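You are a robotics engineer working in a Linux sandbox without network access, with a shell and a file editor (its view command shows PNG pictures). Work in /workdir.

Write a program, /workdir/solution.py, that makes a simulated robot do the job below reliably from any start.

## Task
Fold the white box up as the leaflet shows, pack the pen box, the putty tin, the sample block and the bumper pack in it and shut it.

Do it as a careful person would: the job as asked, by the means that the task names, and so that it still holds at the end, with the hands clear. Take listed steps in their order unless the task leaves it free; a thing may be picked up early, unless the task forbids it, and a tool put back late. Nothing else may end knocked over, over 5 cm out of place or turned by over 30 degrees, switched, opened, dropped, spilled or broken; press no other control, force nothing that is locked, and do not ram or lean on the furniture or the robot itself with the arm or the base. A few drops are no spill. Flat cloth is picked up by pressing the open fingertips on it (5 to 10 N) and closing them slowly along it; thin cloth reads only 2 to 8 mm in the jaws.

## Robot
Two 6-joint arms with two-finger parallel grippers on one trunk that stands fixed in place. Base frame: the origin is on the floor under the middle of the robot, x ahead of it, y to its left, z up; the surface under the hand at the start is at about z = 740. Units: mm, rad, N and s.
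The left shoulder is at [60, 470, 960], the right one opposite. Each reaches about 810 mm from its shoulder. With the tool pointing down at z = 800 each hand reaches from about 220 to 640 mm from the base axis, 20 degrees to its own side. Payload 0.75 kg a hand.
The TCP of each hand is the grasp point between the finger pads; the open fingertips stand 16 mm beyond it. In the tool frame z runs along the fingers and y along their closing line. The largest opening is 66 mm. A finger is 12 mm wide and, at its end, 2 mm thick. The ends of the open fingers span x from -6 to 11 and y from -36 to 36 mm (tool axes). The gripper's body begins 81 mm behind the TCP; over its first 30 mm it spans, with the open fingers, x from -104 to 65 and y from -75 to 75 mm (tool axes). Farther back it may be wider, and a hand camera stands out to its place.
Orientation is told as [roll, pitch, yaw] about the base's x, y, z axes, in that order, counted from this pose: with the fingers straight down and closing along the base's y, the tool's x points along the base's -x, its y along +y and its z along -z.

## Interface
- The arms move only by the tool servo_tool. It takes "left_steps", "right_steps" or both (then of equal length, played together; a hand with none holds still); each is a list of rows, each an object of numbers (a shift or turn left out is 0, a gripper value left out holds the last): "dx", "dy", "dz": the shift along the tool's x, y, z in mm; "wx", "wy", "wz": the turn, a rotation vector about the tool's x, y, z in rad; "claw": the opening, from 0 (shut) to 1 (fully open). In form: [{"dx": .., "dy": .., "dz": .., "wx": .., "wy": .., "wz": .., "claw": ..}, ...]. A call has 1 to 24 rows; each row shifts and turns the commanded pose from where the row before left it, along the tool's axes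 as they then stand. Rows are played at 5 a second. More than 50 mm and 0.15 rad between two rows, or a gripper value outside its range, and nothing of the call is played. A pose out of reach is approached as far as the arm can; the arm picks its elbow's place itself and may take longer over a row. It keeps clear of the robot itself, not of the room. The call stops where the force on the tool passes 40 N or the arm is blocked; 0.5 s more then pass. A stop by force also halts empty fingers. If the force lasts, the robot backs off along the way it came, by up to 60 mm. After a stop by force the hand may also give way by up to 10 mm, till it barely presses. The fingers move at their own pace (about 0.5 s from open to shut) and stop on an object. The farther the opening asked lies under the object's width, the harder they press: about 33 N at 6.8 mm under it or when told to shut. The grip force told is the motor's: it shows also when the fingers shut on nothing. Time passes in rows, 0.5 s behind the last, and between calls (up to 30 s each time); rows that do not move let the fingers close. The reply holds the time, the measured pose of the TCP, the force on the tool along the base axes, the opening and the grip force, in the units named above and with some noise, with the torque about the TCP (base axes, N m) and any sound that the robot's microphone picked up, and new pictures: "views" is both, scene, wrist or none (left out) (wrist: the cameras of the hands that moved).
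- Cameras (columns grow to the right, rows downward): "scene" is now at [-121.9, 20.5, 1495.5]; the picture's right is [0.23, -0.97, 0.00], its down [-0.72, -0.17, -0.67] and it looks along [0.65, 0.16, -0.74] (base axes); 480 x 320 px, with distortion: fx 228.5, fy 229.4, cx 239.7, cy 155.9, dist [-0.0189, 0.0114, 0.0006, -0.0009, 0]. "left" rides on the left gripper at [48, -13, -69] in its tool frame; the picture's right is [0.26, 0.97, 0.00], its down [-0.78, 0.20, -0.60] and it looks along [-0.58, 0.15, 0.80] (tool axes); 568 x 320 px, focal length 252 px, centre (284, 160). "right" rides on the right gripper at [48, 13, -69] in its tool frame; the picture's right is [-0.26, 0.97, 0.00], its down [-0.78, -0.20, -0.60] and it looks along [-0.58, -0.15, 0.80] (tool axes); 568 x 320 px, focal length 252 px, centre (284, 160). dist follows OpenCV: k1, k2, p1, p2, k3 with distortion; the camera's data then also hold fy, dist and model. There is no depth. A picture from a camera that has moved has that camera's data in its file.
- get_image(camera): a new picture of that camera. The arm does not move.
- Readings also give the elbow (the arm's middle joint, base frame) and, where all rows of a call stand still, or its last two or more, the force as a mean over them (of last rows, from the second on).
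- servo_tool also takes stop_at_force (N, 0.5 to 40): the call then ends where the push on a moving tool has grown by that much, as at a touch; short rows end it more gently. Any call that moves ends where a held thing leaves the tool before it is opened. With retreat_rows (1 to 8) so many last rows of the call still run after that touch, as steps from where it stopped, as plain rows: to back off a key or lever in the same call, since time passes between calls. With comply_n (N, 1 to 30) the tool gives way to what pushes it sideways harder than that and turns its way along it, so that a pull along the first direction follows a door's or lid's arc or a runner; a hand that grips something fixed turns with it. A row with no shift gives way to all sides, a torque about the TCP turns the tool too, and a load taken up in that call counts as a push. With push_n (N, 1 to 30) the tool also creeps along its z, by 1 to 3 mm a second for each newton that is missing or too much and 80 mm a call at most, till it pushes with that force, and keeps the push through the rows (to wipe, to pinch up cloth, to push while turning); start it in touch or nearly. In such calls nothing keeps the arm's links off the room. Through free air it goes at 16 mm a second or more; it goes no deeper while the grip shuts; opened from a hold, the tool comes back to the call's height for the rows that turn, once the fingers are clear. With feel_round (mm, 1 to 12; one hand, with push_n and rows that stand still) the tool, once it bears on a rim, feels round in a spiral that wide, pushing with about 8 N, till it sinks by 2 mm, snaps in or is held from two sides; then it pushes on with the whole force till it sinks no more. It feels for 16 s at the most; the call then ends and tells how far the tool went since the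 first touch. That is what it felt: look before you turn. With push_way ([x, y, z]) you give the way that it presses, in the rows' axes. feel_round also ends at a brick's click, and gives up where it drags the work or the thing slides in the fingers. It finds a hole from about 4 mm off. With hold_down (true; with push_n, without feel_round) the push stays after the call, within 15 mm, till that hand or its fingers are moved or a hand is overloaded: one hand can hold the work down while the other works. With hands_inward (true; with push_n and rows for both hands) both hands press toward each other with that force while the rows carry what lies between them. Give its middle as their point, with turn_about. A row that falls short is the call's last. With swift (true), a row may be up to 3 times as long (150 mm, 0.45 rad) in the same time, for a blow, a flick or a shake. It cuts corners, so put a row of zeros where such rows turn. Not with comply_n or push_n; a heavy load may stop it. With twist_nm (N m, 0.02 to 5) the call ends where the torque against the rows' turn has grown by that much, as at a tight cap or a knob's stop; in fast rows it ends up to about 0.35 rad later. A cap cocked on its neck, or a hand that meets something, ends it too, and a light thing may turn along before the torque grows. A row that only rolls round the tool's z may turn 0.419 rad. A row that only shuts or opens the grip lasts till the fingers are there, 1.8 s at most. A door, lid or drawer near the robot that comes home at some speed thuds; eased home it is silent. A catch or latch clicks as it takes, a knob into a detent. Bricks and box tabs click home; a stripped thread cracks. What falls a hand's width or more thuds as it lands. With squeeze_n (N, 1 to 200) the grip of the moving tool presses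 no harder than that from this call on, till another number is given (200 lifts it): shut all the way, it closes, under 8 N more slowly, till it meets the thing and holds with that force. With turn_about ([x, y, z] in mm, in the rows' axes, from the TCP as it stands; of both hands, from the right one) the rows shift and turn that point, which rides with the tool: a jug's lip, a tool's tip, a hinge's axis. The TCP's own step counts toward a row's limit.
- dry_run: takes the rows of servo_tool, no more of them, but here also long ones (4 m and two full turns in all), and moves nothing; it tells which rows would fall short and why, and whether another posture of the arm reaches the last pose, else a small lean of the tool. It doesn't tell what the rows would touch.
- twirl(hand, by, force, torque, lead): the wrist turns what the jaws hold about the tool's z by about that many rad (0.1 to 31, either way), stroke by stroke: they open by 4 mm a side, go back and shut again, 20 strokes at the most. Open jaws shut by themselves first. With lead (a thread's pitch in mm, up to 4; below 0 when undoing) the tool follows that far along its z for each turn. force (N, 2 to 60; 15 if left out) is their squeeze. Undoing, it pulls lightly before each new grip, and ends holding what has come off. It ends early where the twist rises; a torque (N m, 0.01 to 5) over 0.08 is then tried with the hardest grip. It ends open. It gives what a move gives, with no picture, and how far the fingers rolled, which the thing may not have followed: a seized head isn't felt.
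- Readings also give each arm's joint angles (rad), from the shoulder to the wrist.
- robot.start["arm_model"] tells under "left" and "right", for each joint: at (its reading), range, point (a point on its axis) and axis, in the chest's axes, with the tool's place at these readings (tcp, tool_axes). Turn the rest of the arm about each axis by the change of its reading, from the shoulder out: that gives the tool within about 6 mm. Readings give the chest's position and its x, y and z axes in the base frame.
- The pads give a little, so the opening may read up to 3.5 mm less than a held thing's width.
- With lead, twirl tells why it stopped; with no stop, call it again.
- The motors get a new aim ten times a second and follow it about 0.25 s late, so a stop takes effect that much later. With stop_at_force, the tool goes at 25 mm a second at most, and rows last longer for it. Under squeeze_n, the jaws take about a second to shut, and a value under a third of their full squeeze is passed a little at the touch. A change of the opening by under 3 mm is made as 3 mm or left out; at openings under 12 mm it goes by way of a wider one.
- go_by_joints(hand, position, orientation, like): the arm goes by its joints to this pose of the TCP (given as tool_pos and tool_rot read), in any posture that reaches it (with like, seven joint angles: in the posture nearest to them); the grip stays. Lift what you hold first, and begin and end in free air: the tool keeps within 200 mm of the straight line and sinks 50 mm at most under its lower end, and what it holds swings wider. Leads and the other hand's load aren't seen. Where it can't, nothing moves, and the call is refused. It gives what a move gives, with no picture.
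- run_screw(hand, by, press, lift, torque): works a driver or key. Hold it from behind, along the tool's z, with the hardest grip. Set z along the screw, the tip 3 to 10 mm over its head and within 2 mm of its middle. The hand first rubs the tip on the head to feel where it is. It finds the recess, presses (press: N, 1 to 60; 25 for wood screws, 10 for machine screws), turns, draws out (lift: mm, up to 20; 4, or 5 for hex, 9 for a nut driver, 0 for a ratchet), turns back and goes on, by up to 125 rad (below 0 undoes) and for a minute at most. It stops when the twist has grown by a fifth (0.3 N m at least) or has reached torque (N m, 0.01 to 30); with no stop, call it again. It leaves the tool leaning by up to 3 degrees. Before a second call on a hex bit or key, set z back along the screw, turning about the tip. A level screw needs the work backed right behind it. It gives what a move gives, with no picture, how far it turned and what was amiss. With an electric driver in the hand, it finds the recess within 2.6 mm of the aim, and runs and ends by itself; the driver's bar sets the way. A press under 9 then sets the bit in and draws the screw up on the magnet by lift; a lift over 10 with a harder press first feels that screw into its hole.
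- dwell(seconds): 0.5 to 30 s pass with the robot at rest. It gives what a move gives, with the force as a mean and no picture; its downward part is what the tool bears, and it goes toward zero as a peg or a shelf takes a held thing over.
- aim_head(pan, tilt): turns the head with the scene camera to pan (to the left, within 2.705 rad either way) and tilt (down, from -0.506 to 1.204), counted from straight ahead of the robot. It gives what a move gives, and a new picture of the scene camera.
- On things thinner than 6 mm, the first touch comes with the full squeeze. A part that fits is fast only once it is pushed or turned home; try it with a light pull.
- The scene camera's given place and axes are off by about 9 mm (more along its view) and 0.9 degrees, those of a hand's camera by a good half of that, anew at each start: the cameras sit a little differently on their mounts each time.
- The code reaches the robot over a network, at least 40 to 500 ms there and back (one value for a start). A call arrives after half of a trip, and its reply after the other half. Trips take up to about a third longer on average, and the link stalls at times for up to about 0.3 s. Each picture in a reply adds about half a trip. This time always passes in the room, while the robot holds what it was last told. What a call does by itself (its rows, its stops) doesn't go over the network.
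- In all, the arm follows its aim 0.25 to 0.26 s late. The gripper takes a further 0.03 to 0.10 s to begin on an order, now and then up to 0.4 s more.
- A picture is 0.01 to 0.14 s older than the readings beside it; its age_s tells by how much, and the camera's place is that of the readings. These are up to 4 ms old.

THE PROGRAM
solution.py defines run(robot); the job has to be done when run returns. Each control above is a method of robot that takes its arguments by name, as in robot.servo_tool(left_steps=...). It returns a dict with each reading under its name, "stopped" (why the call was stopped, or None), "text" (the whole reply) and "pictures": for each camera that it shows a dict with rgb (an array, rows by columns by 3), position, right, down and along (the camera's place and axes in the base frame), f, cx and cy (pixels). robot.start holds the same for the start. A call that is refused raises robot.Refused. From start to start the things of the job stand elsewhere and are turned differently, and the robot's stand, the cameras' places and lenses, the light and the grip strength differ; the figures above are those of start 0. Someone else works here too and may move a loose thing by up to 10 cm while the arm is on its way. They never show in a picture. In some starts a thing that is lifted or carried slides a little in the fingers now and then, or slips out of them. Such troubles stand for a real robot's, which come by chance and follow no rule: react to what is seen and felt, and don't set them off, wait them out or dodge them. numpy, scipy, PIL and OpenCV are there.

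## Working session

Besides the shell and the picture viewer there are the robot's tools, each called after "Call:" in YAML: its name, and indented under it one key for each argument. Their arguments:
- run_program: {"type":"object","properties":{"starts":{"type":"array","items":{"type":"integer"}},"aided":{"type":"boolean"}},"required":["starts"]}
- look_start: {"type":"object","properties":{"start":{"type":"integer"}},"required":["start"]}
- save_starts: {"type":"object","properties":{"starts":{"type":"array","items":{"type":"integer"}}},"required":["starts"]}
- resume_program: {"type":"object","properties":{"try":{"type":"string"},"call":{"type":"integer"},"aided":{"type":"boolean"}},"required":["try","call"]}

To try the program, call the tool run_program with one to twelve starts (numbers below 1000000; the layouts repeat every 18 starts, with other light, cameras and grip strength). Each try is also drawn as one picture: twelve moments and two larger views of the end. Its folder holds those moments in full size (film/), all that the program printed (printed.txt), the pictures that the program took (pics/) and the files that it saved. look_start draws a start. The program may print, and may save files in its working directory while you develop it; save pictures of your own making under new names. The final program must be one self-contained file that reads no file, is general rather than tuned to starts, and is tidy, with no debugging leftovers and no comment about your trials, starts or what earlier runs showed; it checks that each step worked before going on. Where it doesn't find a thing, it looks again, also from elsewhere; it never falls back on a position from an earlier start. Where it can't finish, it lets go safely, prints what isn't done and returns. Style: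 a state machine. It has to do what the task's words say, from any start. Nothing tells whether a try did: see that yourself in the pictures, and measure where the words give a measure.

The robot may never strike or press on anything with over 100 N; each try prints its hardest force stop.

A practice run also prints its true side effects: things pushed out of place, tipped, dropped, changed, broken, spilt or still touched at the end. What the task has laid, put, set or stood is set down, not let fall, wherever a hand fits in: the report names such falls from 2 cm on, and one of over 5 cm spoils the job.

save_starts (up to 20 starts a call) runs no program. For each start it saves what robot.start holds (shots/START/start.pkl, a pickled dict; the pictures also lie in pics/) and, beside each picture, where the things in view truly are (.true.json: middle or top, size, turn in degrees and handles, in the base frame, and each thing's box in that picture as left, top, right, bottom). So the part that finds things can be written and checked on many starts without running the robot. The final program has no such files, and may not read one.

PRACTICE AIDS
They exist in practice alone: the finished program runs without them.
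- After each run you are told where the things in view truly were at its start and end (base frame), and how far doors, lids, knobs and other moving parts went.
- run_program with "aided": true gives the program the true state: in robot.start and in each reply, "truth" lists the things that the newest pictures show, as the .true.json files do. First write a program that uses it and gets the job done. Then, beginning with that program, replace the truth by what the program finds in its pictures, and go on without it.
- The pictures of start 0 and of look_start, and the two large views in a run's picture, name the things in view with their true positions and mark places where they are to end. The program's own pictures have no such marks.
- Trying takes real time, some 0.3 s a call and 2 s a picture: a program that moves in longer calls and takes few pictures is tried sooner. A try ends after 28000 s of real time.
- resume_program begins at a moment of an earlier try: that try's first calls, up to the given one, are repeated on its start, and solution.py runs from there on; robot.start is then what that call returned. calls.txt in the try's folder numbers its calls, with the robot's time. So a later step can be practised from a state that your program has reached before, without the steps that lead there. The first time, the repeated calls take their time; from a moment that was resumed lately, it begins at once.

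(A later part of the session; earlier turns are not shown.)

Call:
run_program:
  starts: [7]
  aided: true

```text
start 7: the program ran to its end; ended at 18 s after 21 calls; force stops 0; side effects: none; picture: runs/003_start7/film.png
truly, at the start (base frame, mm): white box middle [451.0, 83.0, 741.0], turned 4.0 degrees; pen box middle [373.0, 570.0, 750.0], turned -3.0 degrees; white box inside top [451.0, 85.0, 743.0], turned 4.0 degrees; putty tin middle [581.0, 472.0, 750.0], turned 105.0 degrees; sample block middle [383.0, -263.0, 749.0], turned 127.0 degrees; bumper pack middle [561.0, -231.0, 750.0], turned -160.0 degrees; white box left front ear middle [344.0, -47.0, 741.0], turned to -0.0 degrees (shut 90.0, open 0.0); white box left lid wing middle [329.0, 316.0, 741.0], turned to 0.0 degrees (shut 90.0, open 0.0); white box lid middle [435.0, 320.0, 741.0], turned to 0.0 degrees (shut 90.0, open 0.0); white box left back ear middle [327.0, 195.0, 741.0], turned to 0.0 degrees (shut 90.0, open 0.0); white box left side middle [335.0, 75.0, 741.0], turned to 0.0 degrees (shut 90.0, open 0.0); white box back wall middle [443.0, 204.0, 741.0], turned to -0.0 degrees (shut 90.0, open 0.0); white box lid flap middle [428.0, 431.0, 741.0], turned to 0.0 degrees (shut 90.0, open 0.0); white box wall top middle [461.0, -66.0, 741.0], turned to -0.0 degrees (shut 90.0, open 0.0); white box front wall middle [459.0, -38.0, 741.0], turned to -0.0 degrees (shut 90.0, open 0.0); white box inner wall middle [463.0, -93.0, 741.0], turned to 0.0 degrees (shut 90.0, open 0.0)
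truly, at the end (base frame, mm): white box middle [451.0, 83.0, 741.0], turned 4.0 degrees; pen box middle [373.0, 570.0, 750.0], turned -3.0 degrees; white box inside top [451.0, 85.0, 743.0], turned 4.0 degrees; putty tin middle [581.0, 472.0, 750.0], turned 105.0 degrees; sample block middle [383.0, -263.0, 749.0], turned 127.0 degrees; bumper pack middle [561.0, -231.0, 750.0], turned -160.0 degrees; white box lid flap middle [428.0, 431.0, 741.0], turned to 0.0 degrees (shut 90.0, open 0.0); white box left lid wing middle [329.0, 316.0, 741.0], turned to 0.0 degrees (shut 90.0, open 0.0); white box lid middle [435.0, 320.0, 741.0], turned to 0.0 degrees (shut 90.0, open 0.0); white box right lid wing middle [541.0, 330.0, 741.0], turned to 0.0 degrees (shut 90.0, open 0.0); white box left back ear middle [327.0, 195.0, 741.0], turned to 0.0 degrees (shut 90.0, open 0.0); white box back wall middle [443.0, 204.0, 741.0], turned to -0.0 degrees (shut 90.0, open 0.0); white box inner wall middle [463.0, -93.0, 741.0], turned to 0.0 degrees (shut 90.0, open 0.0); white box left front ear middle [344.0, -47.0, 741.0], turned to -0.0 degrees (shut 90.0, open 0.0); white box wall top middle [461.0, -66.0, 741.0], turned to -0.0 degrees (shut 90.0, open 0.0); white box right back ear middle [559.0, 211.0, 741.0], turned to 0.0 degrees (shut 90.0, open 0.0)
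truly, parts that move: white box left front ear turns from 90 (shut) to 0 (open) degrees: -0 at the start, -0 to -0 on the way, -0 at the end; white box left lid wing turns from 90 (shut) to 0 (open) degrees: 0 at the start, 0 to 0 on the way, 0 at the end; white box lid turns from 90 (shut) to 0 (open) degrees: 0 at the start, 0 to 0 on the way, 0 at the end; white box left back ear turns from 90 (shut) to 0 (open) degrees: 0 at the start, 0 to 0 on the way, 0 at the end; white box left side turns from 90 (shut) to 0 (open) degrees: 0 at the start, 0 to 0 on the way, 0 at the end; white box back wall turns from 90 (shut) to 0 (open) degrees: -0 at the start, -0 to -0 on the way, -0 at the end; white box lid flap turns from 90 (shut) to 0 (open) degrees: 0 at the start, 0 to 0 on the way, 0 at the end; white box wall top turns from 90 (shut) to 0 (open) degrees: -0 at the start, -0 to -0 on the way, -0 at the end
[509.8, -0.5, 890.3]
right_tool_rot: [-0.002, -0.372, 0.175]
right_ft_force: [-2.3, -4.4, 0.9]
right_wrist_torque: [0.02, 0.08, -0.04]
right_opening: 66.0
right_grasp_force: 0.2
right_joint angles: [0.88, 1.127, 0.0, 0.302, -0.241, 1.429, 0.705]
right_elbow: [249.0, -241.0, 1035.0]
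right hand out of reach, approached as far as the arm can: row 3 (row 3: the arm is stretched; short by 20.0 mm and 0.017 rad)
right joints allow a turn about the tool's z of: [2.269, -3.665]
chest position: [0.0, -0.2, 959.8]
chest axes: [[1.0, 0.0, 0.0], [0.0, 1.0, 0.0], [0.0, 0.0, 1.0]]
head pan, tilt: [0.003, 0.862]
want [ 400.   60. 1000.] got [5.105e+02 5.000e-01 8.941e+02]
time: 13.7
left_tool_pos: [348.9, 450.4, 1047.0]
left_tool_rot: [-0.009, 0.005, -0.004]
left_ft_force: [2.5, -0.6, 1.0]
left_wrist_torque: [0.01, -0.04, 0.04]
left_opening: 66.0
left_grasp_force: 0.0
left_joint angles: [0.061, -0.225, 0.0, 1.859, 0.009, 1.513, 0.056]
left_elbow: [51.0, 471.1, 1265.9]
right_tool_pos: [510.5, 0.5, 894.1]
right_tool_rot: [0.003, -0.377, 0.169]
right_ft_force: [-0.3, -0.5, 0.9]
right_wrist_torque: [0.03, 0.03, -0.01]
right_opening: 66.0
right_grasp_force: 0.0
right_joint angles: [0.88, 1.161, 0.0, 0.225, -0.241, 1.466, 0.7]
right_elbow: [250.9, -240.2, 1025.0]
right hand out of reach, approached as far as the arm can: row 1 (row 1: the arm is stretched; short by 21.0 mm and 0.122 rad)
right joints allow a turn about the tool's z of: [2.269, -3.665]
chest position: [0.0, -0.2, 959.8]
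chest axes: [[1.0, 0.0, 0.0], [0.0, 1.0, 0.0], [0.0, 0.0, 1.0]]
head pan, tilt: [0.003, 0.862]
want [ 350. -350. 1050.] got [ 352.7 -348.4 1047.1]
time: 17.2
left_tool_pos: [349.0, 450.5, 1046.9]
left_tool_rot: [-0.009, 0.005, -0.004]
left_ft_force: [1.0, -0.3, -0.2]
left_wrist_torque: [0.03, 0.06, 0.01]
left_opening: 66.0
left_grasp_force: 0.1
left_joint angles: [0.061, -0.225, 0.0, 1.859, 0.009, 1.513, 0.056]
left_elbow: [51.0, 471.1, 1265.9]
right_tool_pos: [352.7, -348.4, 1047.1]
right_tool_rot: [0.012, -0.002, 0.005]
right_ft_force: [2.9, 1.2, 0.5]
right_wrist_torque: [-0.02, -0.04, -0.06]
right_opening: 66.0
right_grasp_force: 0.1
right_joint angles: [0.387, -0.141, 0.0, 1.775, 0.01, 1.503, 0.38]
right_elbow: [74.9, -464.0, 1264.9]
right joints allow a turn about the tool's z of: [2.618, -3.316]
chest position: [0.0, -0.2, 959.8]
chest axes: [[1.0, 0.0, 0.0], [0.0, 1.0, 0.0], [0.0, 0.0, 1.0]]
head pan, tilt: [0.003, 0.862]
dict_keys(['stopped', 'text', 'taken', 'truth', 'pictures'])
taken
```

```bash
cd /workdir; ls runs/003_start7 runs/003_start7/*; cat runs/003_start7/calls.txt | head -30; grep -E "want|out of reach|right_tool_rot" runs/003_start7/printed.txt
```

```text
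runs/003_start7/calls.txt
runs/003_start7/film.png
runs/003_start7/out.pkl
runs/003_start7/printed.txt
runs/003_start7/solution.py

runs/003_start7:
calls.txt
film
film.png
out.pkl
pics
printed.txt
solution.py

runs/003_start7/film:
00_0s.png
01_0s.png
02_6s.png
03_6s.png
04_11s.png
05_11s.png
06_17s.png
07_17s.png
08_17s.png
09_17s.png
10_18s.png
11_18s.png

runs/003_start7/pics:
000_left.json
000_left.png
000_right.json
000_right.png
000_scene.json
000_scene.png
003_right.json
003_right.png
005_right.json
005_right.png
008_right.json
008_right.png
010_right.json
010_right.png
012_right.json
012_right.png
014_right.json
014_right.png
017_right.json
017_right.png
019_right.json
019_right.png
021_right.json
021_right.png
024_scene.json
024_scene.png
1 1.4 s servo_tool
2 3.0 s servo_tool
3 3.2 s get_image
4 4.3 s servo_tool
5 4.5 s get_image
6 5.5 s servo_tool
7 5.8 s get_image
8 6.8 s servo_tool
9 7.0 s get_image
10 8.0 s servo_tool
11 8.3 s get_image
12 9.5 s servo_tool
13 9.7 s get_image
14 10.8 s servo_tool
15 11.0 s get_image
16 12.4 s servo_tool
17 12.6 s get_image
18 13.7 s servo_tool
19 13.9 s get_image
20 17.2 s servo_tool
21 17.4 s get_image
want [ 350.  450. 1050.] got [ 350.1  450.4 1047.8]
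right_tool_rot: [-0.021, 0.01, 0.007]
want [450.  60. 960.] got [ 379.1   12.4 1000.7]
right_tool_rot: [0.002, -0.169, 0.117]
right hand out of reach, approached as far as the arm can: row 4 (row 4: the arm is stretched; short by 16.0 mm and 0.017 rad)
want [560.  60. 950.] got [ 384.6   13.6 1001.6]
right_tool_rot: [0.014, -0.185, 0.122]
right hand out of reach, approached as far as the arm can: row 1 (row 1: the arm is stretched; short by 34.0 mm and 0.052 rad)
want [620. 130. 940.] got [ 385.5   13.6 1000.2]
right_tool_rot: [0.012, -0.185, 0.124]
right hand out of reach, approached as far as the arm can: row 1 (row 1: the arm is stretched; short by 37.0 mm and 0.035 rad)
want [620.   0. 940.] got [397.9  11.8 995.2]
right_tool_rot: [0.013, -0.206, 0.122]
right hand out of reach, approached as far as the arm can: row 1 (row 1: the arm is stretched; short by 22.0 mm and 0.035 rad)
want [600. 130. 880.] got [398.6  12.2 992.4]
right_tool_rot: [0.008, -0.206, 0.131]
right hand out of reach, approached as far as the arm can: row 1 (row 1: the arm is stretched; short by 34.0 mm and 0.035 rad)
want [600.   0. 880.] got [442.7   5.  968.7]
right_tool_rot: [0.012, -0.267, 0.134]
right hand out of reach, approached as far as the arm can: row 2 (row 2: the arm is stretched; short by 31.0 mm and 0.035 rad)
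want [580. 130. 830.] got [444.1   7.  969.1]
right_tool_rot: [0.019, -0.274, 0.136]
right hand out of reach, approached as far as the arm can: row 1 (row 1: the arm is stretched; short by 36.0 mm and 0.035 rad)
want [580.   0. 830.] got [ 5.098e+02 -5.000e-01  8.903e+02]
right_tool_rot: [-0.002, -0.372, 0.175]
right hand out of reach, approached as far as the arm can: row 3 (row 3: the arm is stretched; short by 20.0 mm and 0.017 rad)
want [ 400.   60. 1000.] got [5.105e+02 5.000e-01 8.941e+02]
right_tool_rot: [0.003, -0.377, 0.169]
right hand out of reach, approached as far as the arm can: row 1 (row 1: the arm is stretched; short by 21.0 mm and 0.122 rad)
want [ 350. -350. 1050.] got [ 352.7 -348.4 1047.1]
right_tool_rot: [0.012, -0.002, 0.005]
```

View /workdir/runs/003_start7/film.png

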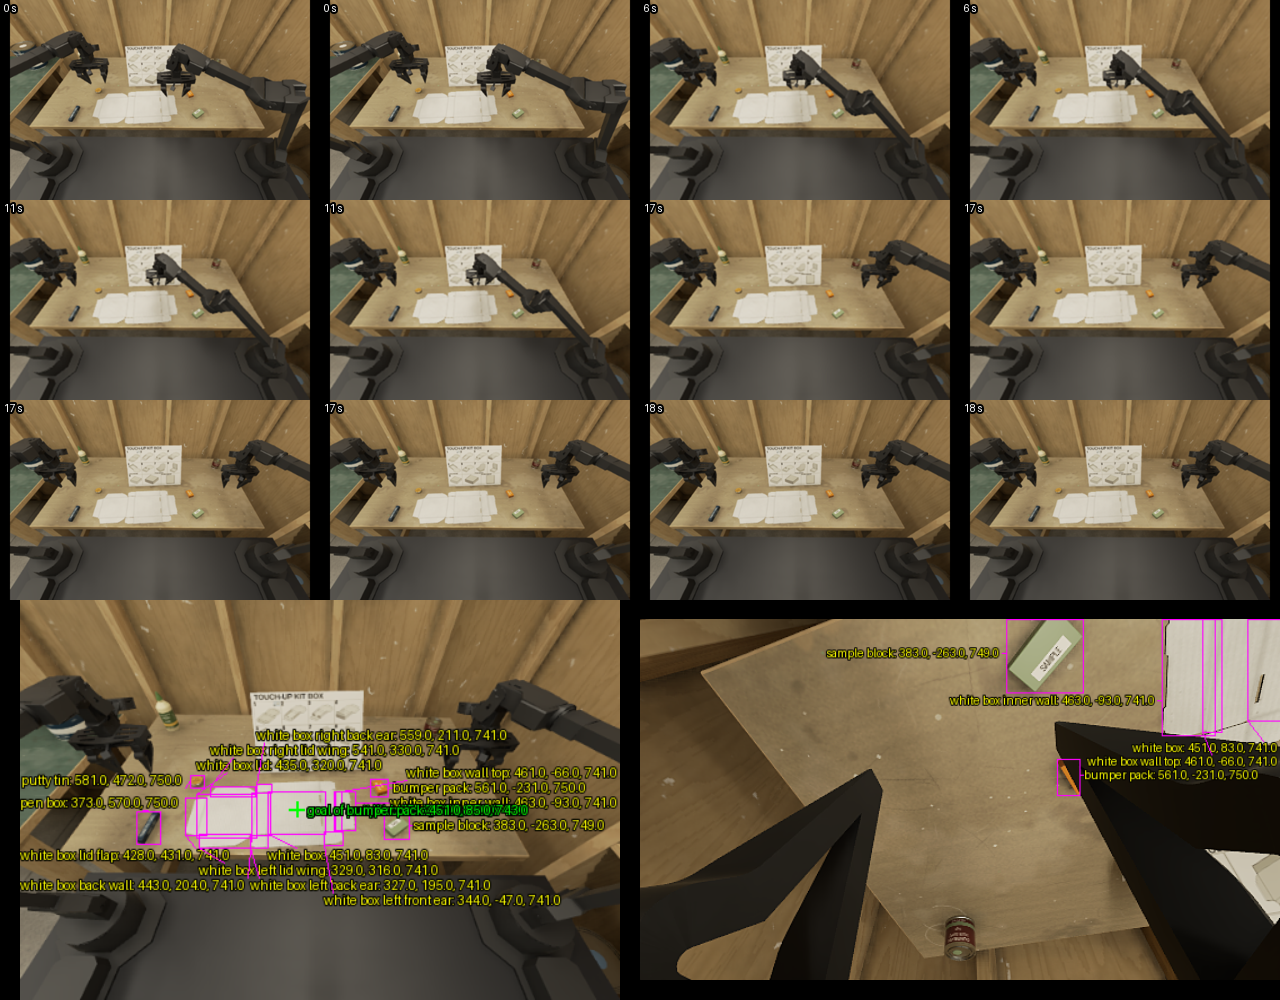

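```bash
cd /workdir; cat > dev/kin_check.py <<'EOF'
import pickle, numpy as np
from scipy.spatial.transform import Rotation as Rot
np.set_printoptions(precision=3,suppress=True,linewidth=200)
for st in [0,5]:
  s=pickle.load(open(f'shots/{st}/start.pkl','rb'))
  for h in ['left','right']:
    m=s['arm_model'][h]
    P=np.array(m['point']);A=np.array(m['axis']);t=np.array(m['tcp']);T=np.array(m['tool_axes'])
    for i in range(7):
        if i==2: continue
        R=Rot.from_rotvec(-A[i]/np.linalg.norm(A[i])*m['at'][i]).as_matrix()
        P[i+1:]=(P[i+1:]-P[i])@R.T+P[i];A[i+1:]=A[i+1:]@R.T;t=R@(t-P[i])+P[i];T=T@R.T
    print(h);print(np.c_[P,A]);print(t,T)
EOF
python3 dev/kin_check.py; pip list 2>/dev/null | head -50; which gcc g++ cc
```

```text
left
[[ 60.    470.    -48.      0.      0.     -1.   ]
 [ 60.    470.      0.     -0.      1.      0.   ]
 [ 60.    470.      0.      0.      0.      0.   ]
 [119.51  470.004 300.021  -0.      1.      0.   ]
 [119.585 469.964 500.071  -0.     -0.     -1.   ]
 [119.572 470.013 600.112  -0.      1.     -0.   ]
 [119.635 469.943 704.833  -0.     -0.     -1.   ]]
[119.49  470.016 799.849] [[ 1.    -0.001  0.001]
 [ 0.001  1.    -0.   ]
 [-0.001  0.     1.   ]]
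right
[[  60.    -470.     -48.1      0.       0.       1.   ]
 [  60.    -470.       0.      -0.       1.       0.   ]
 [  60.    -470.       0.       0.       0.       0.   ]
 [ 119.564 -469.972  299.966   -0.       1.       0.   ]
 [ 119.56  -470.025  500.026   -0.       0.       1.   ]
 [ 119.51  -470.01   600.026   -0.       1.       0.   ]
 [ 119.611 -469.993  704.855    0.      -0.       1.   ]]
[ 119.52  -469.952  799.778] [[ 1.     0.001  0.001]
 [-0.001  1.     0.   ]
 [-0.001 -0.     1.   ]]
left
[[ 60.    470.    -48.      0.      0.     -1.   ]
 [ 60.    470.      0.     -0.      1.      0.   ]
 [ 60.    470.      0.      0.      0.      0.   ]
 [119.508 470.037 300.029  -0.      1.      0.   ]
 [119.596 470.065 500.053  -0.     -0.     -1.   ]
 [119.589 470.079 600.066  -0.      1.     -0.   ]
 [119.651 470.004 704.792  -0.     -0.     -1.   ]]
[119.491 469.958 799.811] [[ 1.    -0.001  0.001]
 [ 0.001  1.     0.   ]
 [-0.001  0.     1.   ]]
right
[[  60.    -470.     -48.1      0.       0.       1.   ]
 [  60.    -470.       0.       0.       1.       0.   ]
 [  60.    -470.       0.       0.       0.       0.   ]
 [ 119.49  -469.978  299.982    0.       1.      -0.   ]
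 [ 119.489 -470.029  500.066   -0.       0.       1.   ]
 [ 119.397 -470.059  600.027    0.       1.      -0.   ]
 [ 119.423 -469.988  704.852   -0.      -0.       1.   ]]
[ 119.35  -470.     799.773] [[ 1.     0.001  0.001]
 [-0.001  1.     0.   ]
 [-0.001 -0.     1.   ]]which: no gcc in (/usr/local/sbin:/usr/local/bin:/usr/sbin:/usr/bin:/sbin:/bin)
which: no g++ in (/usr/local/sbin:/usr/local/bin:/usr/sbin:/usr/bin:/sbin:/bin)
which: no cc in (/usr/local/sbin:/usr/local/bin:/usr/sbin:/usr/bin:/sbin:/bin)
```

View /workdir/runs/003_start7/pics/019_right.png

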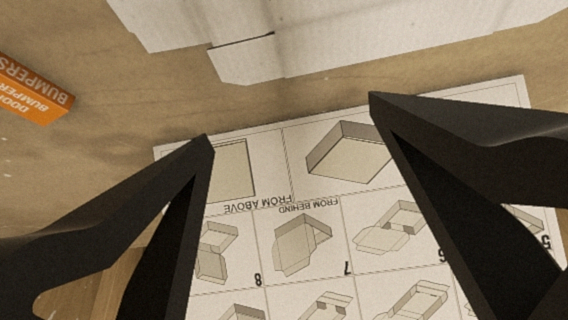

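```bash
cd /workdir; cat > dev/lib0.py <<'EOF'
import numpy as np, pickle
from scipy.spatial.transform import Rotation as Rot
np.set_printoptions(precision=2,suppress=True,linewidth=200)
R0=np.diag([-1.,1.,-1.])
SH={'left':np.array([60.,470.,960.]),'right':np.array([60.,-470.,960.])}
SG={'left':-1.,'right':1.}
LIM=np.array([[-3.05,3.05],[-1.815,1.2217],[0.25,3.1],[-3.05,3.05],[-1.83,2.199],[-3.05,3.05]])
def Rx(a): c,s=np.cos(a),np.sin(a); return np.array([[1,0,0],[0,c,-s],[0,s,c]])
def Ry(a): c,s=np.cos(a),np.sin(a); return np.array([[c,0,s],[0,1,0],[-s,0,c]])
def Rz(a): c,s=np.cos(a),np.sin(a); return np.array([[c,-s,0],[s,c,0],[0,0,1]])
def unit(v): v=np.asarray(v,float); return v/np.linalg.norm(v)
def rot_of(rpy): return Rot.from_euler('xyz',rpy).as_matrix()@R0
def fk(h,q):
    s=SG[h]; R=Rz(s*q[0])@Ry(q[1]); e=SH[h]+R@[59.5,0,300]
    R=R@Ry(q[2]); w=e+R@[0,0,300.05]; R=R@Rz(s*q[3])@Ry(q[4])@Rz(s*q[5])
    return w+R[:,2]*199.75,R
def ik(h,p,R):
    s=SG[h]; w=p-R[:,2]*199.75-SH[h]
    a1=np.arctan2(w[1],w[0]); r=np.hypot(w[0],w[1]); d=np.hypot(r,w[2])
    L1=np.hypot(59.5,300);L2=300.05;b=np.arctan2(59.5,300)
    c=(d*d-L1*L1-L2*L2)/(2*L1*L2)
    if abs(c)>1: return None
    e=np.arccos(c); q2=np.arctan2(r,w[2])-np.arctan2(L2*np.sin(e),L1+L2*np.cos(e))-b; q3=e+b
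    M=(Rz(a1)@Ry(q2+q3)).T@R
    q5=np.arccos(np.clip(M[2,2],-1,1)); a4=np.arctan2(M[1,2],M[0,2]); a6=np.arctan2(M[2,1],-M[2,0])
    return np.array([s*a1,q2,q3,s*a4,q5,s*a6])
def frame(z,y):
    z=unit(z); y=np.asarray(y,float); y=unit(y-z*(y@z)); return np.c_[np.cross(y,z),y,z]
class Bot:
    def __init__(s,robot):
        s.r=robot; s.last=robot.start
        s.cmd={h:s.meas(h) for h in('left','right')}
    def meas(s,h): return np.array(s.last[h+'_tool_pos']),rot_of(s.last[h+'_tool_rot'])
    def go(s,h,p,R,claw=None,views=None,step=40,quiet=False,**kw):
        p=np.array(p,float)
        p0,Ra=s.cmd[h]
        w=Rot.from_matrix(Ra.T@R).as_rotvec()
        n=int(max(np.linalg.norm(p-p0)/step,np.linalg.norm(w)/0.14))+1
        rows=[];Rc=Ra
        for i in range(n):
            d=Rc.T@(p-p0)/n
            r=dict(zip(['dx','dy','dz','wx','wy','wz'],map(float,[*d,*(w/n)])))
            if claw is not None: r['claw']=claw
            rows.append(r); Rc=Rc@Rot.from_rotvec(w/n).as_matrix()
        kw[h+'_steps']=rows
        if views: kw['views']=views
        s.last=s.r.servo_tool(**kw); s.cmd[h]=(p,R)
        m=s.meas(h)
        print(h,'want',p,'err',m[0]-p,np.degrees(Rot.from_matrix(m[1]@R.T).as_rotvec()),'F',s.last[h+'_ft_force'],s.last['stopped'],[l for l in s.last['text'].split('\n') if 'reach' in l],'q',s.last[h+'_joint angles'],ik(h,p,R))
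EOF
cat dev/lib0.py > solution.py; cat >> solution.py <<'EOF'
def run(robot):
    b=Bot(robot)
    out=[]
    b.go('right',[350,-400,1050.],R0)
    for p,rpy in [([500,200,960],[0,-0.8,-0.5]),([560,150,950],[0,-0.9,-0.5]),([620,150,960],[0,-1.0,-0.4]),([650,150,960],[0,-1.0,-0.4]),([640,60,960],[0,-1.0,-0.4]),([640,60,900],[0,-1.0,-0.4]),([650,150,900],[0,-1.0,-0.4]),([650,150,850],[0,-1.0,-0.4]),([640,60,850],[0,-1.0,-0.4]),([600,100,1030],[0,-1.2,-0.4]),([500,200,960],[0,-0.8,-0.5])]:
        b.go('left',p,rot_of(rpy),views='wrist'); out.append(b.last)
    pickle.dump(out,open('out.pkl','wb'))
EOF
```

```text
(no output)
```

Call:
run_program:
  starts: [7]

```text
start 7: the program ran to its end; ended at 19 s after 12 calls; force stops 0; side effects: none; picture: runs/004_start7/film.png
truly, at the start (base frame, mm): white box middle [451.0, 83.0, 741.0], turned 4.0 degrees; pen box middle [373.0, 570.0, 750.0], turned -3.0 degrees; white box inside top [451.0, 85.0, 743.0], turned 4.0 degrees; putty tin middle [581.0, 472.0, 750.0], turned 105.0 degrees; sample block middle [383.0, -263.0, 749.0], turned 127.0 degrees; bumper pack middle [561.0, -231.0, 750.0], turned -160.0 degrees; white box left front ear middle [344.0, -47.0, 741.0], turned to -0.0 degrees (shut 90.0, open 0.0); white box left lid wing middle [329.0, 316.0, 741.0], turned to 0.0 degrees (shut 90.0, open 0.0); white box lid middle [435.0, 320.0, 741.0], turned to 0.0 degrees (shut 90.0, open 0.0); white box left back ear middle [327.0, 195.0, 741.0], turned to 0.0 degrees (shut 90.0, open 0.0); white box left side middle [335.0, 75.0, 741.0], turned to 0.0 degrees (shut 90.0, open 0.0); white box back wall middle [443.0, 204.0, 741.0], turned to -0.0 degrees (shut 90.0, open 0.0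); white box lid flap middle [428.0, 431.0, 741.0], turned to 0.0 degrees (shut 90.0, open 0.0); white box wall top middle [461.0, -66.0, 741.0], turned to -0.0 degrees (shut 90.0, open 0.0); white box front wall middle [459.0, -38.0, 741.0], turned to -0.0 degrees (shut 90.0, open 0.0); white box inner wall middle [463.0, -93.0, 741.0], turned to 0.0 degrees (shut 90.0, open 0.0)
truly, at the end (base frame, mm): white box middle [451.0, 83.0, 741.0], turned 4.0 degrees; pen box middle [373.0, 570.0, 750.0], turned -3.0 degrees; white box inside top [451.0, 85.0, 743.0], turned 4.0 degrees; putty tin middle [581.0, 472.0, 750.0], turned 105.0 degrees; sample block middle [383.0, -263.0, 749.0], turned 127.0 degrees; bumper pack middle [561.0, -231.0, 750.0], turned -160.0 degrees; white box right back ear middle [559.0, 211.0, 741.0], turned to 0.0 degrees (shut 90.0, open 0.0); white box back wall middle [443.0, 204.0, 741.0], turned to -0.0 degrees (shut 90.0, open 0.0); white box right side middle [567.0, 91.0, 741.0], turned to 0.0 degrees (shut 90.0, open 0.0); white box right lid wing middle [541.0, 330.0, 741.0], turned to 0.0 degrees (shut 90.0, open 0.0); white box lid middle [435.0, 320.0, 741.0], turned to 0.0 degrees (shut 90.0, open 0.0); white box left back ear middle [327.0, 195.0, 741.0], turned to 0.0 degrees (shut 90.0, open 0.0); white box left side middle [335.0, 75.0, 741.0], turned to 0.0 degrees (shut 90.0, open 0.0); white box left lid wing middle [329.0, 316.0, 741.0], turned to 0.0 degrees (shut 90.0, open 0.0); leaflet middle [749.0, 43.0, 873.0], turned -86.0 degrees; white box front wall middle [459.0, -38.0, 741.0], turned to -0.0 degrees (shut 90.0, open 0.0)
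truly, parts that move: white box left front ear turns from 90 (shut) to 0 (open) degrees: -0 at the start, -0 to -0 on the way, -0 at the end; white box left lid wing turns from 90 (shut) to 0 (open) degrees: 0 at the start, 0 to 0 on the way, 0 at the end; white box lid turns from 90 (shut) to 0 (open) degrees: 0 at the start, 0 to 0 on the way, 0 at the end; white box left back ear turns from 90 (shut) to 0 (open) degrees: 0 at the start, 0 to 0 on the way, 0 at the end; white box left side turns from 90 (shut) to 0 (open) degrees: 0 at the start, 0 to 0 on the way, 0 at the end; white box back wall turns from 90 (shut) to 0 (open) degrees: -0 at the start, -0 to -0 on the way, -0 at the end; white box lid flap turns from 90 (shut) to 0 (open) degrees: 0 at the start, 0 to 0 on the way, 0 at the end; white box wall top turns from 90 (shut) to 0 (open) degrees: -0 at the start, -0 to -0 on the way, -0 at the end
right want [ 350. -400. 1050.] err [-1.7  1.9 -2.8] [ 0.63  0.52 -0.12] F [3.3, 0.8, 1.4] None [] q [0.236, -0.199, 0.0, 1.833, 0.012, 1.515, 0.237] [ 0.24 -0.2   1.82  0.    1.52  0.24]
left want [500. 200. 960.] err [-2.1 -2.2  3.7] [-0.19 -0.09  0.11] F [0.7, -0.5, 1.8] None [] q [0.578, 0.168, 0.0, 1.901, -0.204, 0.278, 0.253] [ 0.57  0.18  1.9  -0.19  0.27  0.23]
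left want [560. 150. 950.] err [-2.4  4.8 -4.4] [0.54 0.69 0.46] F [-2.7, 3.0, 0.7] None [] q [0.59, 0.396, 0.0, 1.665, -0.368, 0.213, 0.421] [ 0.59  0.4   1.65 -0.37  0.21  0.42]
left want [620. 150. 960.] err [-2.5  0.2 -3. ] [ 0.27  0.63 -0.17] F [-2.8, 3.0, 0.9] None [] q [0.562, 0.531, 0.0, 1.457, -0.658, 0.215, 0.735] [ 0.56  0.53  1.45 -0.69  0.21  0.77]
left want [650. 150. 960.] err [-3.2  1.2 -3.8] [ 0.28  0.5  -0.08] F [-4.0, 3.9, 0.0] None [] q [0.531, 0.613, 0.0, 1.318, -0.449, 0.251, 0.506] [ 0.53  0.62  1.3  -0.45  0.25  0.51]
left want [640.  60. 960.] err [-2.6  0.7 -2.1] [ 0.53  0.52 -0.26] F [-4.8, 2.9, 0.1] None [] q [0.682, 0.778, 0.0, 1.007, -0.562, 0.449, 0.668] [ 0.68  0.78  1.   -0.58  0.44  0.69]
left want [640.  60. 900.] err [ 1.9 -1.4  3.6] [ 0.   -0.    0.11] F [1.0, -1.3, 1.6] None [] q [0.682, 0.86, 0.0, 1.045, -0.77, 0.346, 0.895] [ 0.68  0.86  1.07 -0.8   0.33  0.92]
left want [650. 150. 900.] err [  0.5   0.4 -13.5] [0.6  1.18 0.09] F [3.6, -2.3, -3.1] None [] q [0.529, 0.731, 0.0, 1.346, -0.874, 0.143, 0.941] [ 0.53  0.71  1.36 -0.93  0.14  0.99]
left want [650. 150. 850.] err [ 3.7 -1.7  5.2] [-0.55 -0.21  0.35] F [-0.1, 0.6, 0.1] None [] q [0.529, 0.799, 0.0, 1.351, -1.674, 0.108, 1.752] [ 0.53  0.8   1.37 -1.79  0.11  1.86]
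left want [640.  60. 850.] err [-0.8 -0.3 -1.6] [ 0.24  0.33 -0.14] F [-3.5, 2.6, 2.1] None [] q [0.681, 0.941, 0.0, 1.082, -1.023, 0.274, 1.159] [ 0.68  0.94  1.08 -1.05  0.27  1.19]
left want [ 600.  100. 1030.] err [  3.   -4.2 -12.1] [ 0.52  0.84 -0.2 ] F [3.8, -2.7, -1.3] None [] q [0.681, 0.504, 0.0, 1.408, -1.342, 0.264, 1.438] [ 0.68  0.47  1.43 -1.37  0.27  1.47]
left want [500. 200. 960.] err [ 3.5 -3.  -4.7] [ 0.25  0.12 -0.12] F [3.2, -2.1, -1.3] None [] q [0.571, 0.197, 0.0, 1.887, -0.195, 0.269, 0.234] [ 0.57  0.18  1.9  -0.19  0.27  0.23]
```

```bash
cd /workdir; python3 -c "
import pickle,cv2,numpy as np
o=pickle.load(open('runs/004_start7/out.pkl','rb'))
print(o[0].keys())
ims=[r['pictures']['left']['rgb'][::-1,::-1,::-1] for r in o]+[np.zeros((320,568,3),np.uint8)]
cv2.imwrite('pics/a.png',np.vstack([np.hstack(ims[i:i+3]) for i in range(0,12,3)]))
"
```

```text
dict_keys(['stopped', 'text', 'time', 'left_tool_pos', 'left_tool_rot', 'left_ft_force', 'left_wrist_torque', 'left_opening', 'left_grasp_force', 'left_joint angles', 'left_elbow', 'right_tool_pos', 'right_tool_rot', 'right_ft_force', 'right_wrist_torque', 'right_opening', 'right_grasp_force', 'right_joint angles', 'right_elbow', "left joints allow a turn about the tool's z of", 'chest position', 'chest axes', 'head pan, tilt', 'pictures'])
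```

View /workdir/pics/a.png

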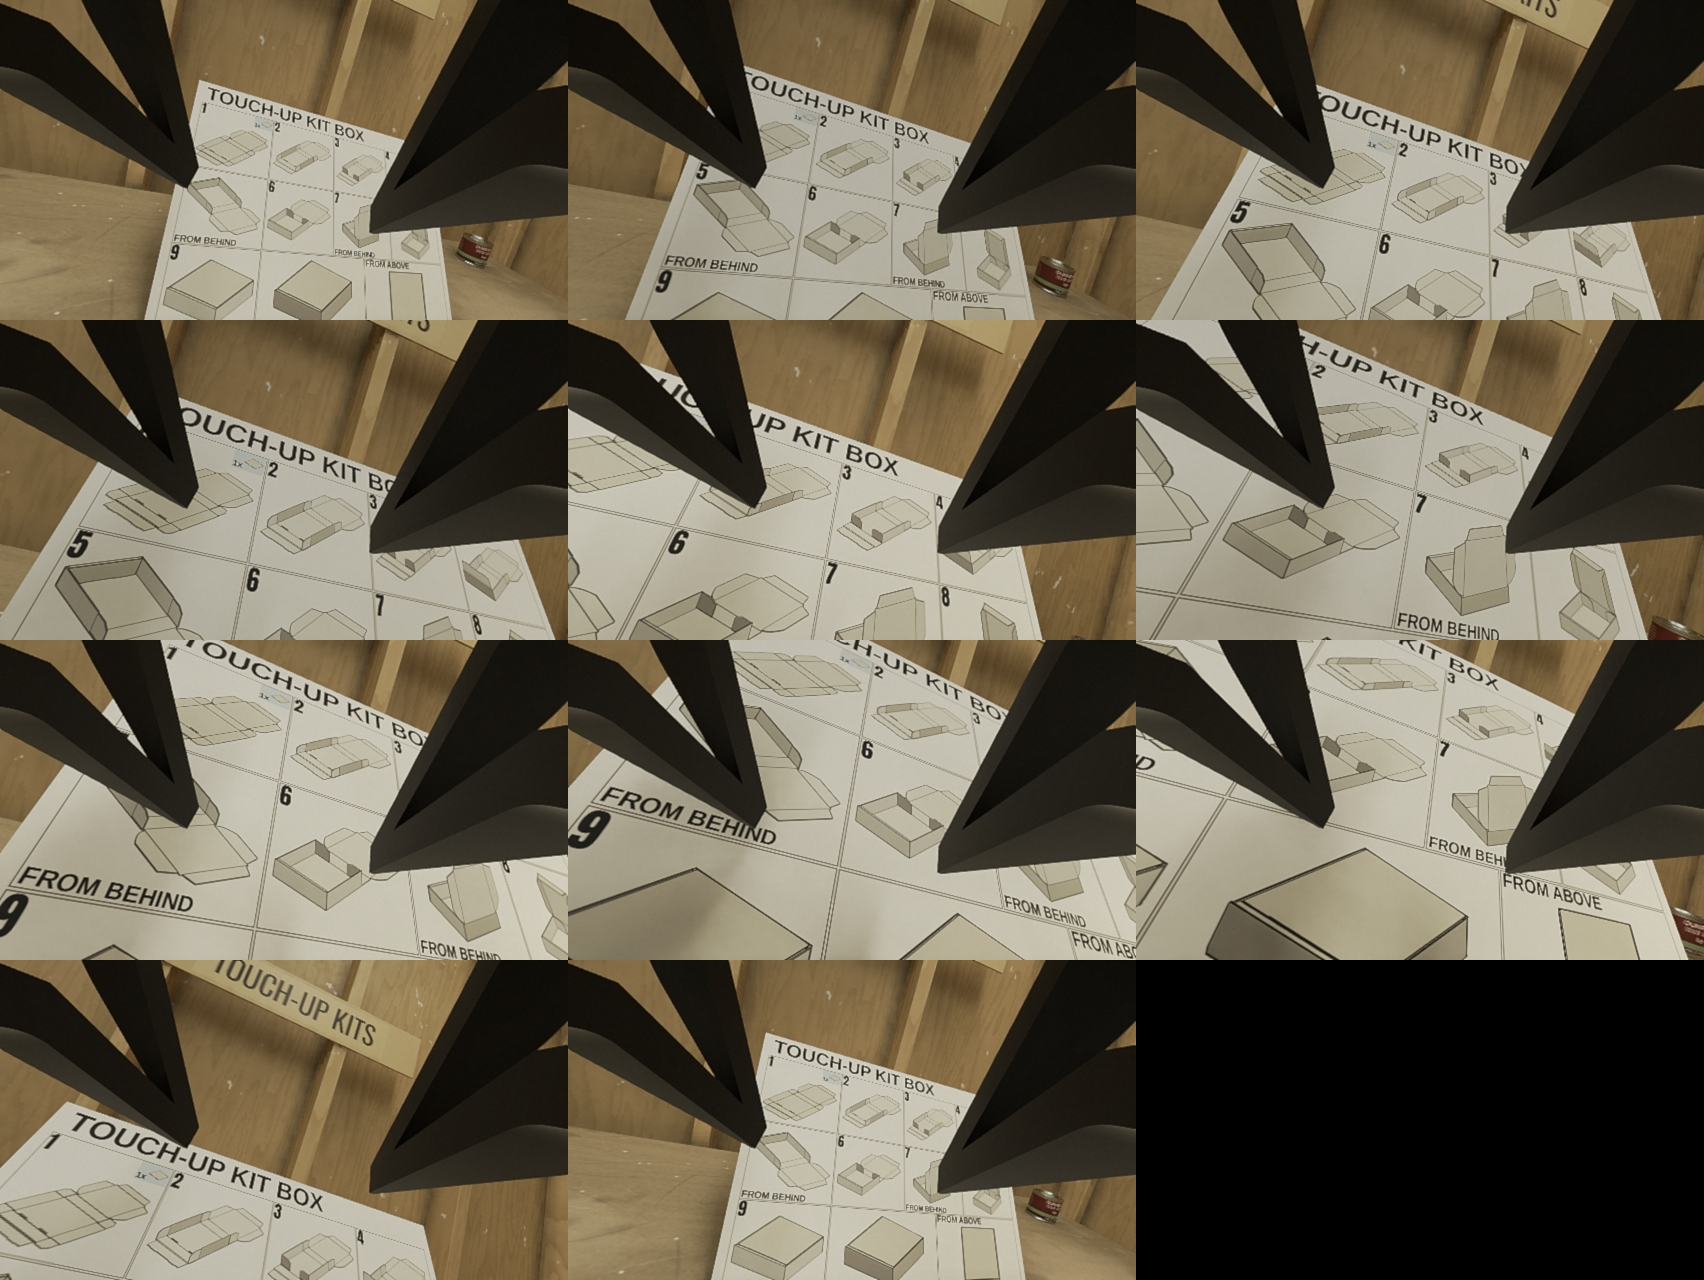

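```bash
cd /workdir; python3 -c "
import pickle,cv2,numpy as np
o=pickle.load(open('runs/004_start7/out.pkl','rb'))
ims=[r['pictures']['left']['rgb'][::-1,::-1,::-1] for r in o]
def c(i,x,y,w): return cv2.resize(np.ascontiguousarray(ims[i][y:y+w*3//4,x:x+w]),(520,390),interpolation=cv2.INTER_CUBIC)
t=[c(9,0,185,180),c(4,255,160,128),c(3,440,210,112),c(2,70,185,180),c(5,455,224,128),c(8,60,110,280)]
cv2.imwrite('pics/a.png',np.vstack([np.hstack(t[i:i+3]) for i in range(0,6,3)]))
"
```

```text
(no output)
```

View /workdir/pics/a.png

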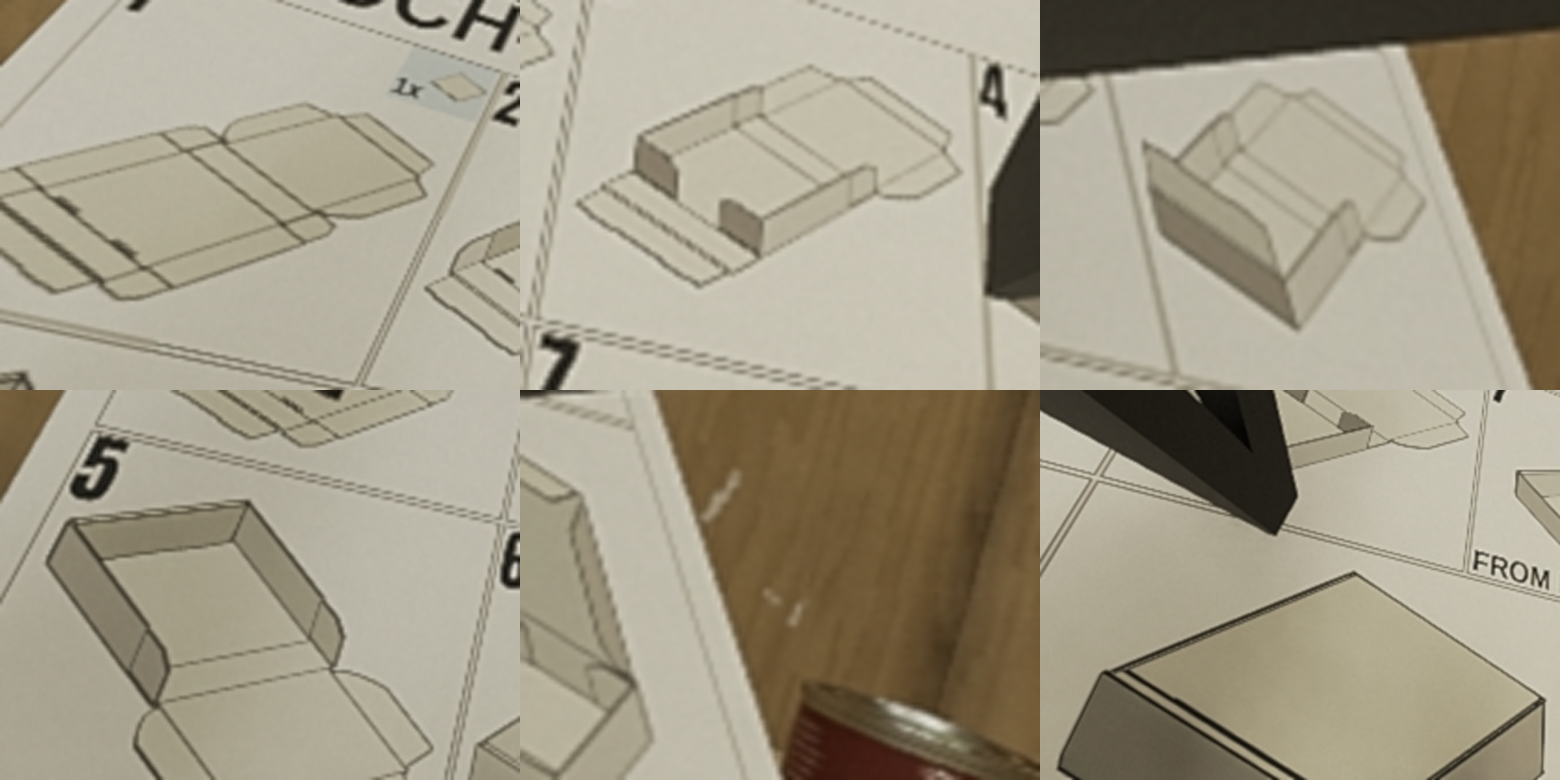

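```bash
cd /workdir; cat dev/lib0.py > solution.py; cat >> solution.py <<'EOF'
def tilt(h,p,t,roll=0):
    d=np.array(p[:2])-SH[h][:2]; a=np.arctan2(d[1],d[0])
    return Rz(a)@Ry(-t)@R0@Rz(roll)
def run(robot):
    b=Bot(robot)
    out=[]
    b.go('right',[350,-400,1050.],R0)
    for p,t in [([350,330,900],-0.3),([350,250,900],-0.3),([340,150,900],-0.3),([400,400,840],-0.3),([320,380,830],-0.3),([300,230,830],-0.3),([480,400,830],-0.2),([480,260,830],-0.1),([350,400,1000],0)]:
        b.go('left',p,tilt('left',p,t),views='wrist'); out.append(b.last)
    for p,t in [([340,-80,900],-0.2),([300,-60,820],-0.3),([380,-130,820],-0.3),([400,-50,810],-0.1),([500,-90,820],0.1),([300,30,860],0.),([350,-300,1000],0)]:
        b.go('right',p,tilt('right',p,t),views='wrist'); out.append(b.last)
    # look at the right gripper with the left camera
    b.go('left',[400,130,950],frame([0,-0.8,-0.6],[1,0,0]))
    for roll in [0,-0.78,-1.57,-2.3,0.78,1.57]:
        b.go('right',[380,-90,960],R0@Rz(roll),claw=1 if roll<=0 else 0)
        r=robot.get_image(camera='left'); r.update({k:v for k,v in b.last.items() if k not in r}); out.append(r)
    pickle.dump(out,open('out.pkl','wb'))
EOF
```

```text
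(no output)
```

Call:
run_program:
  starts: [7]
  aided: true

```text
start 7: the program ran to its end; ended at 52 s after 30 calls; force stops 0; side effects: none; picture: runs/005_start7/film.png
truly, at the start (base frame, mm): white box middle [451.0, 83.0, 741.0], turned 4.0 degrees; pen box middle [373.0, 570.0, 750.0], turned -3.0 degrees; white box inside top [451.0, 85.0, 743.0], turned 4.0 degrees; putty tin middle [581.0, 472.0, 750.0], turned 105.0 degrees; sample block middle [383.0, -263.0, 749.0], turned 127.0 degrees; bumper pack middle [561.0, -231.0, 750.0], turned -160.0 degrees; white box left front ear middle [344.0, -47.0, 741.0], turned to -0.0 degrees (shut 90.0, open 0.0); white box left lid wing middle [329.0, 316.0, 741.0], turned to 0.0 degrees (shut 90.0, open 0.0); white box lid middle [435.0, 320.0, 741.0], turned to 0.0 degrees (shut 90.0, open 0.0); white box left back ear middle [327.0, 195.0, 741.0], turned to 0.0 degrees (shut 90.0, open 0.0); white box left side middle [335.0, 75.0, 741.0], turned to 0.0 degrees (shut 90.0, open 0.0); white box back wall middle [443.0, 204.0, 741.0], turned to -0.0 degrees (shut 90.0, open 0.0); white box lid flap middle [428.0, 431.0, 741.0], turned to 0.0 degrees (shut 90.0, open 0.0); white box wall top middle [461.0, -66.0, 741.0], turned to -0.0 degrees (shut 90.0, open 0.0); white box front wall middle [459.0, -38.0, 741.0], turned to -0.0 degrees (shut 90.0, open 0.0); white box inner wall middle [463.0, -93.0, 741.0], turned to 0.0 degrees (shut 90.0, open 0.0)
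truly, at the end (base frame, mm): white box middle [451.0, 83.0, 741.0], turned 4.0 degrees; pen box middle [373.0, 570.0, 750.0], turned -3.0 degrees; white box inside top [451.0, 85.0, 743.0], turned 4.0 degrees; putty tin middle [581.0, 472.0, 750.0], turned 105.0 degrees; sample block middle [383.0, -263.0, 749.0], turned 127.0 degrees; bumper pack middle [561.0, -231.0, 750.0], turned -160.0 degrees; white box left front ear middle [344.0, -47.0, 741.0], turned to -0.0 degrees (shut 90.0, open 0.0); white box back wall middle [443.0, 204.0, 741.0], turned to -0.0 degrees (shut 90.0, open 0.0); white box left side middle [335.0, 75.0, 741.0], turned to 0.0 degrees (shut 90.0, open 0.0); white box inner wall middle [463.0, -93.0, 741.0], turned to 0.0 degrees (shut 90.0, open 0.0); white box wall top middle [461.0, -66.0, 741.0], turned to -0.0 degrees (shut 90.0, open 0.0); white box left back ear middle [327.0, 195.0, 741.0], turned to 0.0 degrees (shut 90.0, open 0.0); white box front wall middle [459.0, -38.0, 741.0], turned to -0.0 degrees (shut 90.0, open 0.0); white box right side middle [567.0, 91.0, 741.0], turned to 0.0 degrees (shut 90.0, open 0.0); white box lid middle [435.0, 320.0, 741.0], turned to 0.0 degrees (shut 90.0, open 0.0); white box left lid wing middle [329.0, 316.0, 741.0], turned to 0.0 degrees (shut 90.0, open 0.0)
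truly, parts that move: white box left front ear turns from 90 (shut) to 0 (open) degrees: -0 at the start, -0 to -0 on the way, -0 at the end; white box left lid wing turns from 90 (shut) to 0 (open) degrees: 0 at the start, 0 to 0 on the way, 0 at the end; white box lid turns from 90 (shut) to 0 (open) degrees: 0 at the start, 0 to 0 on the way, 0 at the end; white box left back ear turns from 90 (shut) to 0 (open) degrees: 0 at the start, 0 to 0 on the way, 0 at the end; white box left side turns from 90 (shut) to 0 (open) degrees: 0 at the start, 0 to 0 on the way, 0 at the end; white box back wall turns from 90 (shut) to 0 (open) degrees: -0 at the start, -0 to -0 on the way, -0 at the end; white box lid flap turns from 90 (shut) to 0 (open) degrees: 0 at the start, 0 to 0 on the way, 0 at the end; white box wall top turns from 90 (shut) to 0 (open) degrees: -0 at the start, -0 to -0 on the way, -0 at the end
] [-0.04  0.24 -0.33] F [-3.1, -4.7, -1.4] None [] q [0.949, 0.642, 0.0, 1.155, 0.003, 1.546, 0.005] [ 0.95  0.64  1.16  0.    1.54 -0.  ]
right want [300. -60. 820.] err [3.1 1.7 6.9] [ 0.69 -0.41 -0.47] F [-0.6, -1.5, 1.3] None [] q [1.037, 0.792, 0.0, 1.152, 0.002, 1.484, 0.002] [ 1.04  0.8   1.16 -0.    1.48  0.  ]
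right want [ 380. -130.  820.] err [-1.4  1.8 -6.1] [-0.35  0.63  0.12] F [1.9, 2.6, -0.8] None [] q [0.819, 0.794, 0.0, 1.203, 0.003, 1.459, 0.0] [ 0.82  0.77  1.22 -0.    1.45  0.  ]
right want [400. -50. 810.] err [-2.  -1.6  1.9] [-0.14  0.55 -0.22] F [-4.5, -4.6, 0.7] None [] q [0.888, 0.906, 0.0, 0.962, 0.007, 1.384, 0.0] [ 0.89  0.91  0.96 -0.    1.37  0.  ]
right want [500. -90. 820.] err [-4.4 -3.2 -6.9] [-0.57  1.1  -0.17] F [-3.2, -3.4, -0.2] None [] q [0.71, 0.904, 0.0, 0.956, 0.007, 1.201, -0.002] [ 0.71  0.9   0.94 -0.    1.2   0.  ]
right want [300.  30. 860.] err [-0.8 -4.  -4.3] [-0.57  0.4   0.04] F [-1.6, -3.3, -0.7] None [] q [1.121, 0.824, 0.0, 0.967, 0.002, 1.365, -0.003] [ 1.12  0.82  0.95  0.    1.37 -0.  ]
right want [ 350. -300. 1000.] err [ 1.5  2.7 -2.8] [0.53 0.45 0.1 ] F [3.6, 2.5, 0.5] None [] q [0.527, -0.044, 0.0, 1.834, 0.012, 1.353, -0.009] [ 0.53 -0.06  1.84  0.    1.36 -0.  ]
left want [400. 130. 950.] err [-1.7  3.5 -1.1] [0.64 0.42 0.24] F [-3.4, 1.8, 0.3] None [] q [0.483, 0.251, 0.0, 1.904, 1.162, 0.873, -1.829] [ 0.49  0.26  1.89  1.18  0.87 -1.84]
right want [380. -90. 960.] err [-3.1 -3.2 -0.7] [0.17 0.46 0.29] F [-3.3, -3.6, -0.8] None [] q [0.867, 0.496, 0.0, 1.197, 0.01, 1.452, 0.86] [0.87 0.51 1.17 0.   1.46 0.87]
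right want [380. -90. 960.] err [-0.7 -1.4  0.5] [-0.08  0.33 -0.69] F [-1.3, -0.7, 0.8] None [] q [0.867, 0.508, 0.0, 1.171, 0.005, 1.468, 0.098] [0.87 0.51 1.17 0.   1.46 0.09]
right want [380. -90. 960.] err [-0.5 -0.7  0.6] [ 0.12  0.4  -0.86] F [-0.3, -1.1, -0.3] None [] q [0.867, 0.51, 0.0, 1.171, 0.005, 1.466, -0.689] [ 0.87  0.51  1.17  0.    1.46 -0.7 ]
right want [380. -90. 960.] err [-0.4 -0.3  0.5] [ 0.22  0.35 -0.57] F [-1.4, -0.2, -0.2] None [] q [0.867, 0.51, 0.0, 1.171, 0.007, 1.463, -1.424] [ 0.87  0.51  1.17  0.    1.46 -1.43]
right want [380. -90. 960.] err [ 0.  -0.8  1.4] [0.08 0.32 0.52] F [-1.6, -2.0, -0.6] None [] q [0.867, 0.51, 0.0, 1.166, 0.005, 1.468, 1.639] [0.87 0.51 1.17 0.   1.46 1.65]
right want [380. -90. 960.] err [0.  1.  1.2] [0.51 0.35 0.46] F [2.0, 1.5, 0.3] None [] q [0.867, 0.511, 0.0, 1.166, 0.01, 1.461, 2.428] [0.87 0.51 1.17 0.   1.46 2.44]
```

```bash
cd /workdir; python3 -c "
import pickle,cv2,numpy as np
o=pickle.load(open('runs/005_start7/out.pkl','rb'))
ims=[list(r['pictures'].values())[0]['rgb'][::-1,::-1,::-1] for r in o]
a=ims[:8]+ims[9:16]
cv2.imwrite('pics/a.png',np.vstack([np.hstack(a[i:i+3]) for i in range(0,15,3)]))
a=[(255*(i/255.)**0.6).astype(np.uint8) for i in ims[16:]]
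cv2.imwrite('pics/b.png',np.vstack([np.hstack(a[i:i+3]) for i in range(0,6,3)]))
print(o[3]['truth'][:3])
"
```

```text
[{'name': 'white box', 'centre': [451.0, 83.0, 741.0], 'size': [183.0, 193.0, 3.0], 'yaw': 4.0, 'tilt': 0, 'foot_top_z': [740.0, 743.0]}, {'name': 'pen box', 'centre': [373.0, 570.0, 750.0], 'size': [115.0, 20.0, 20.0], 'yaw': -3.0, 'tilt': 0, 'foot_top_z': [740.0, 760.0]}, {'name': 'white box inside', 'top': [451.0, 85.0, 743.0], 'size': [156.0, 156.0], 'yaw': 4.0}]
```

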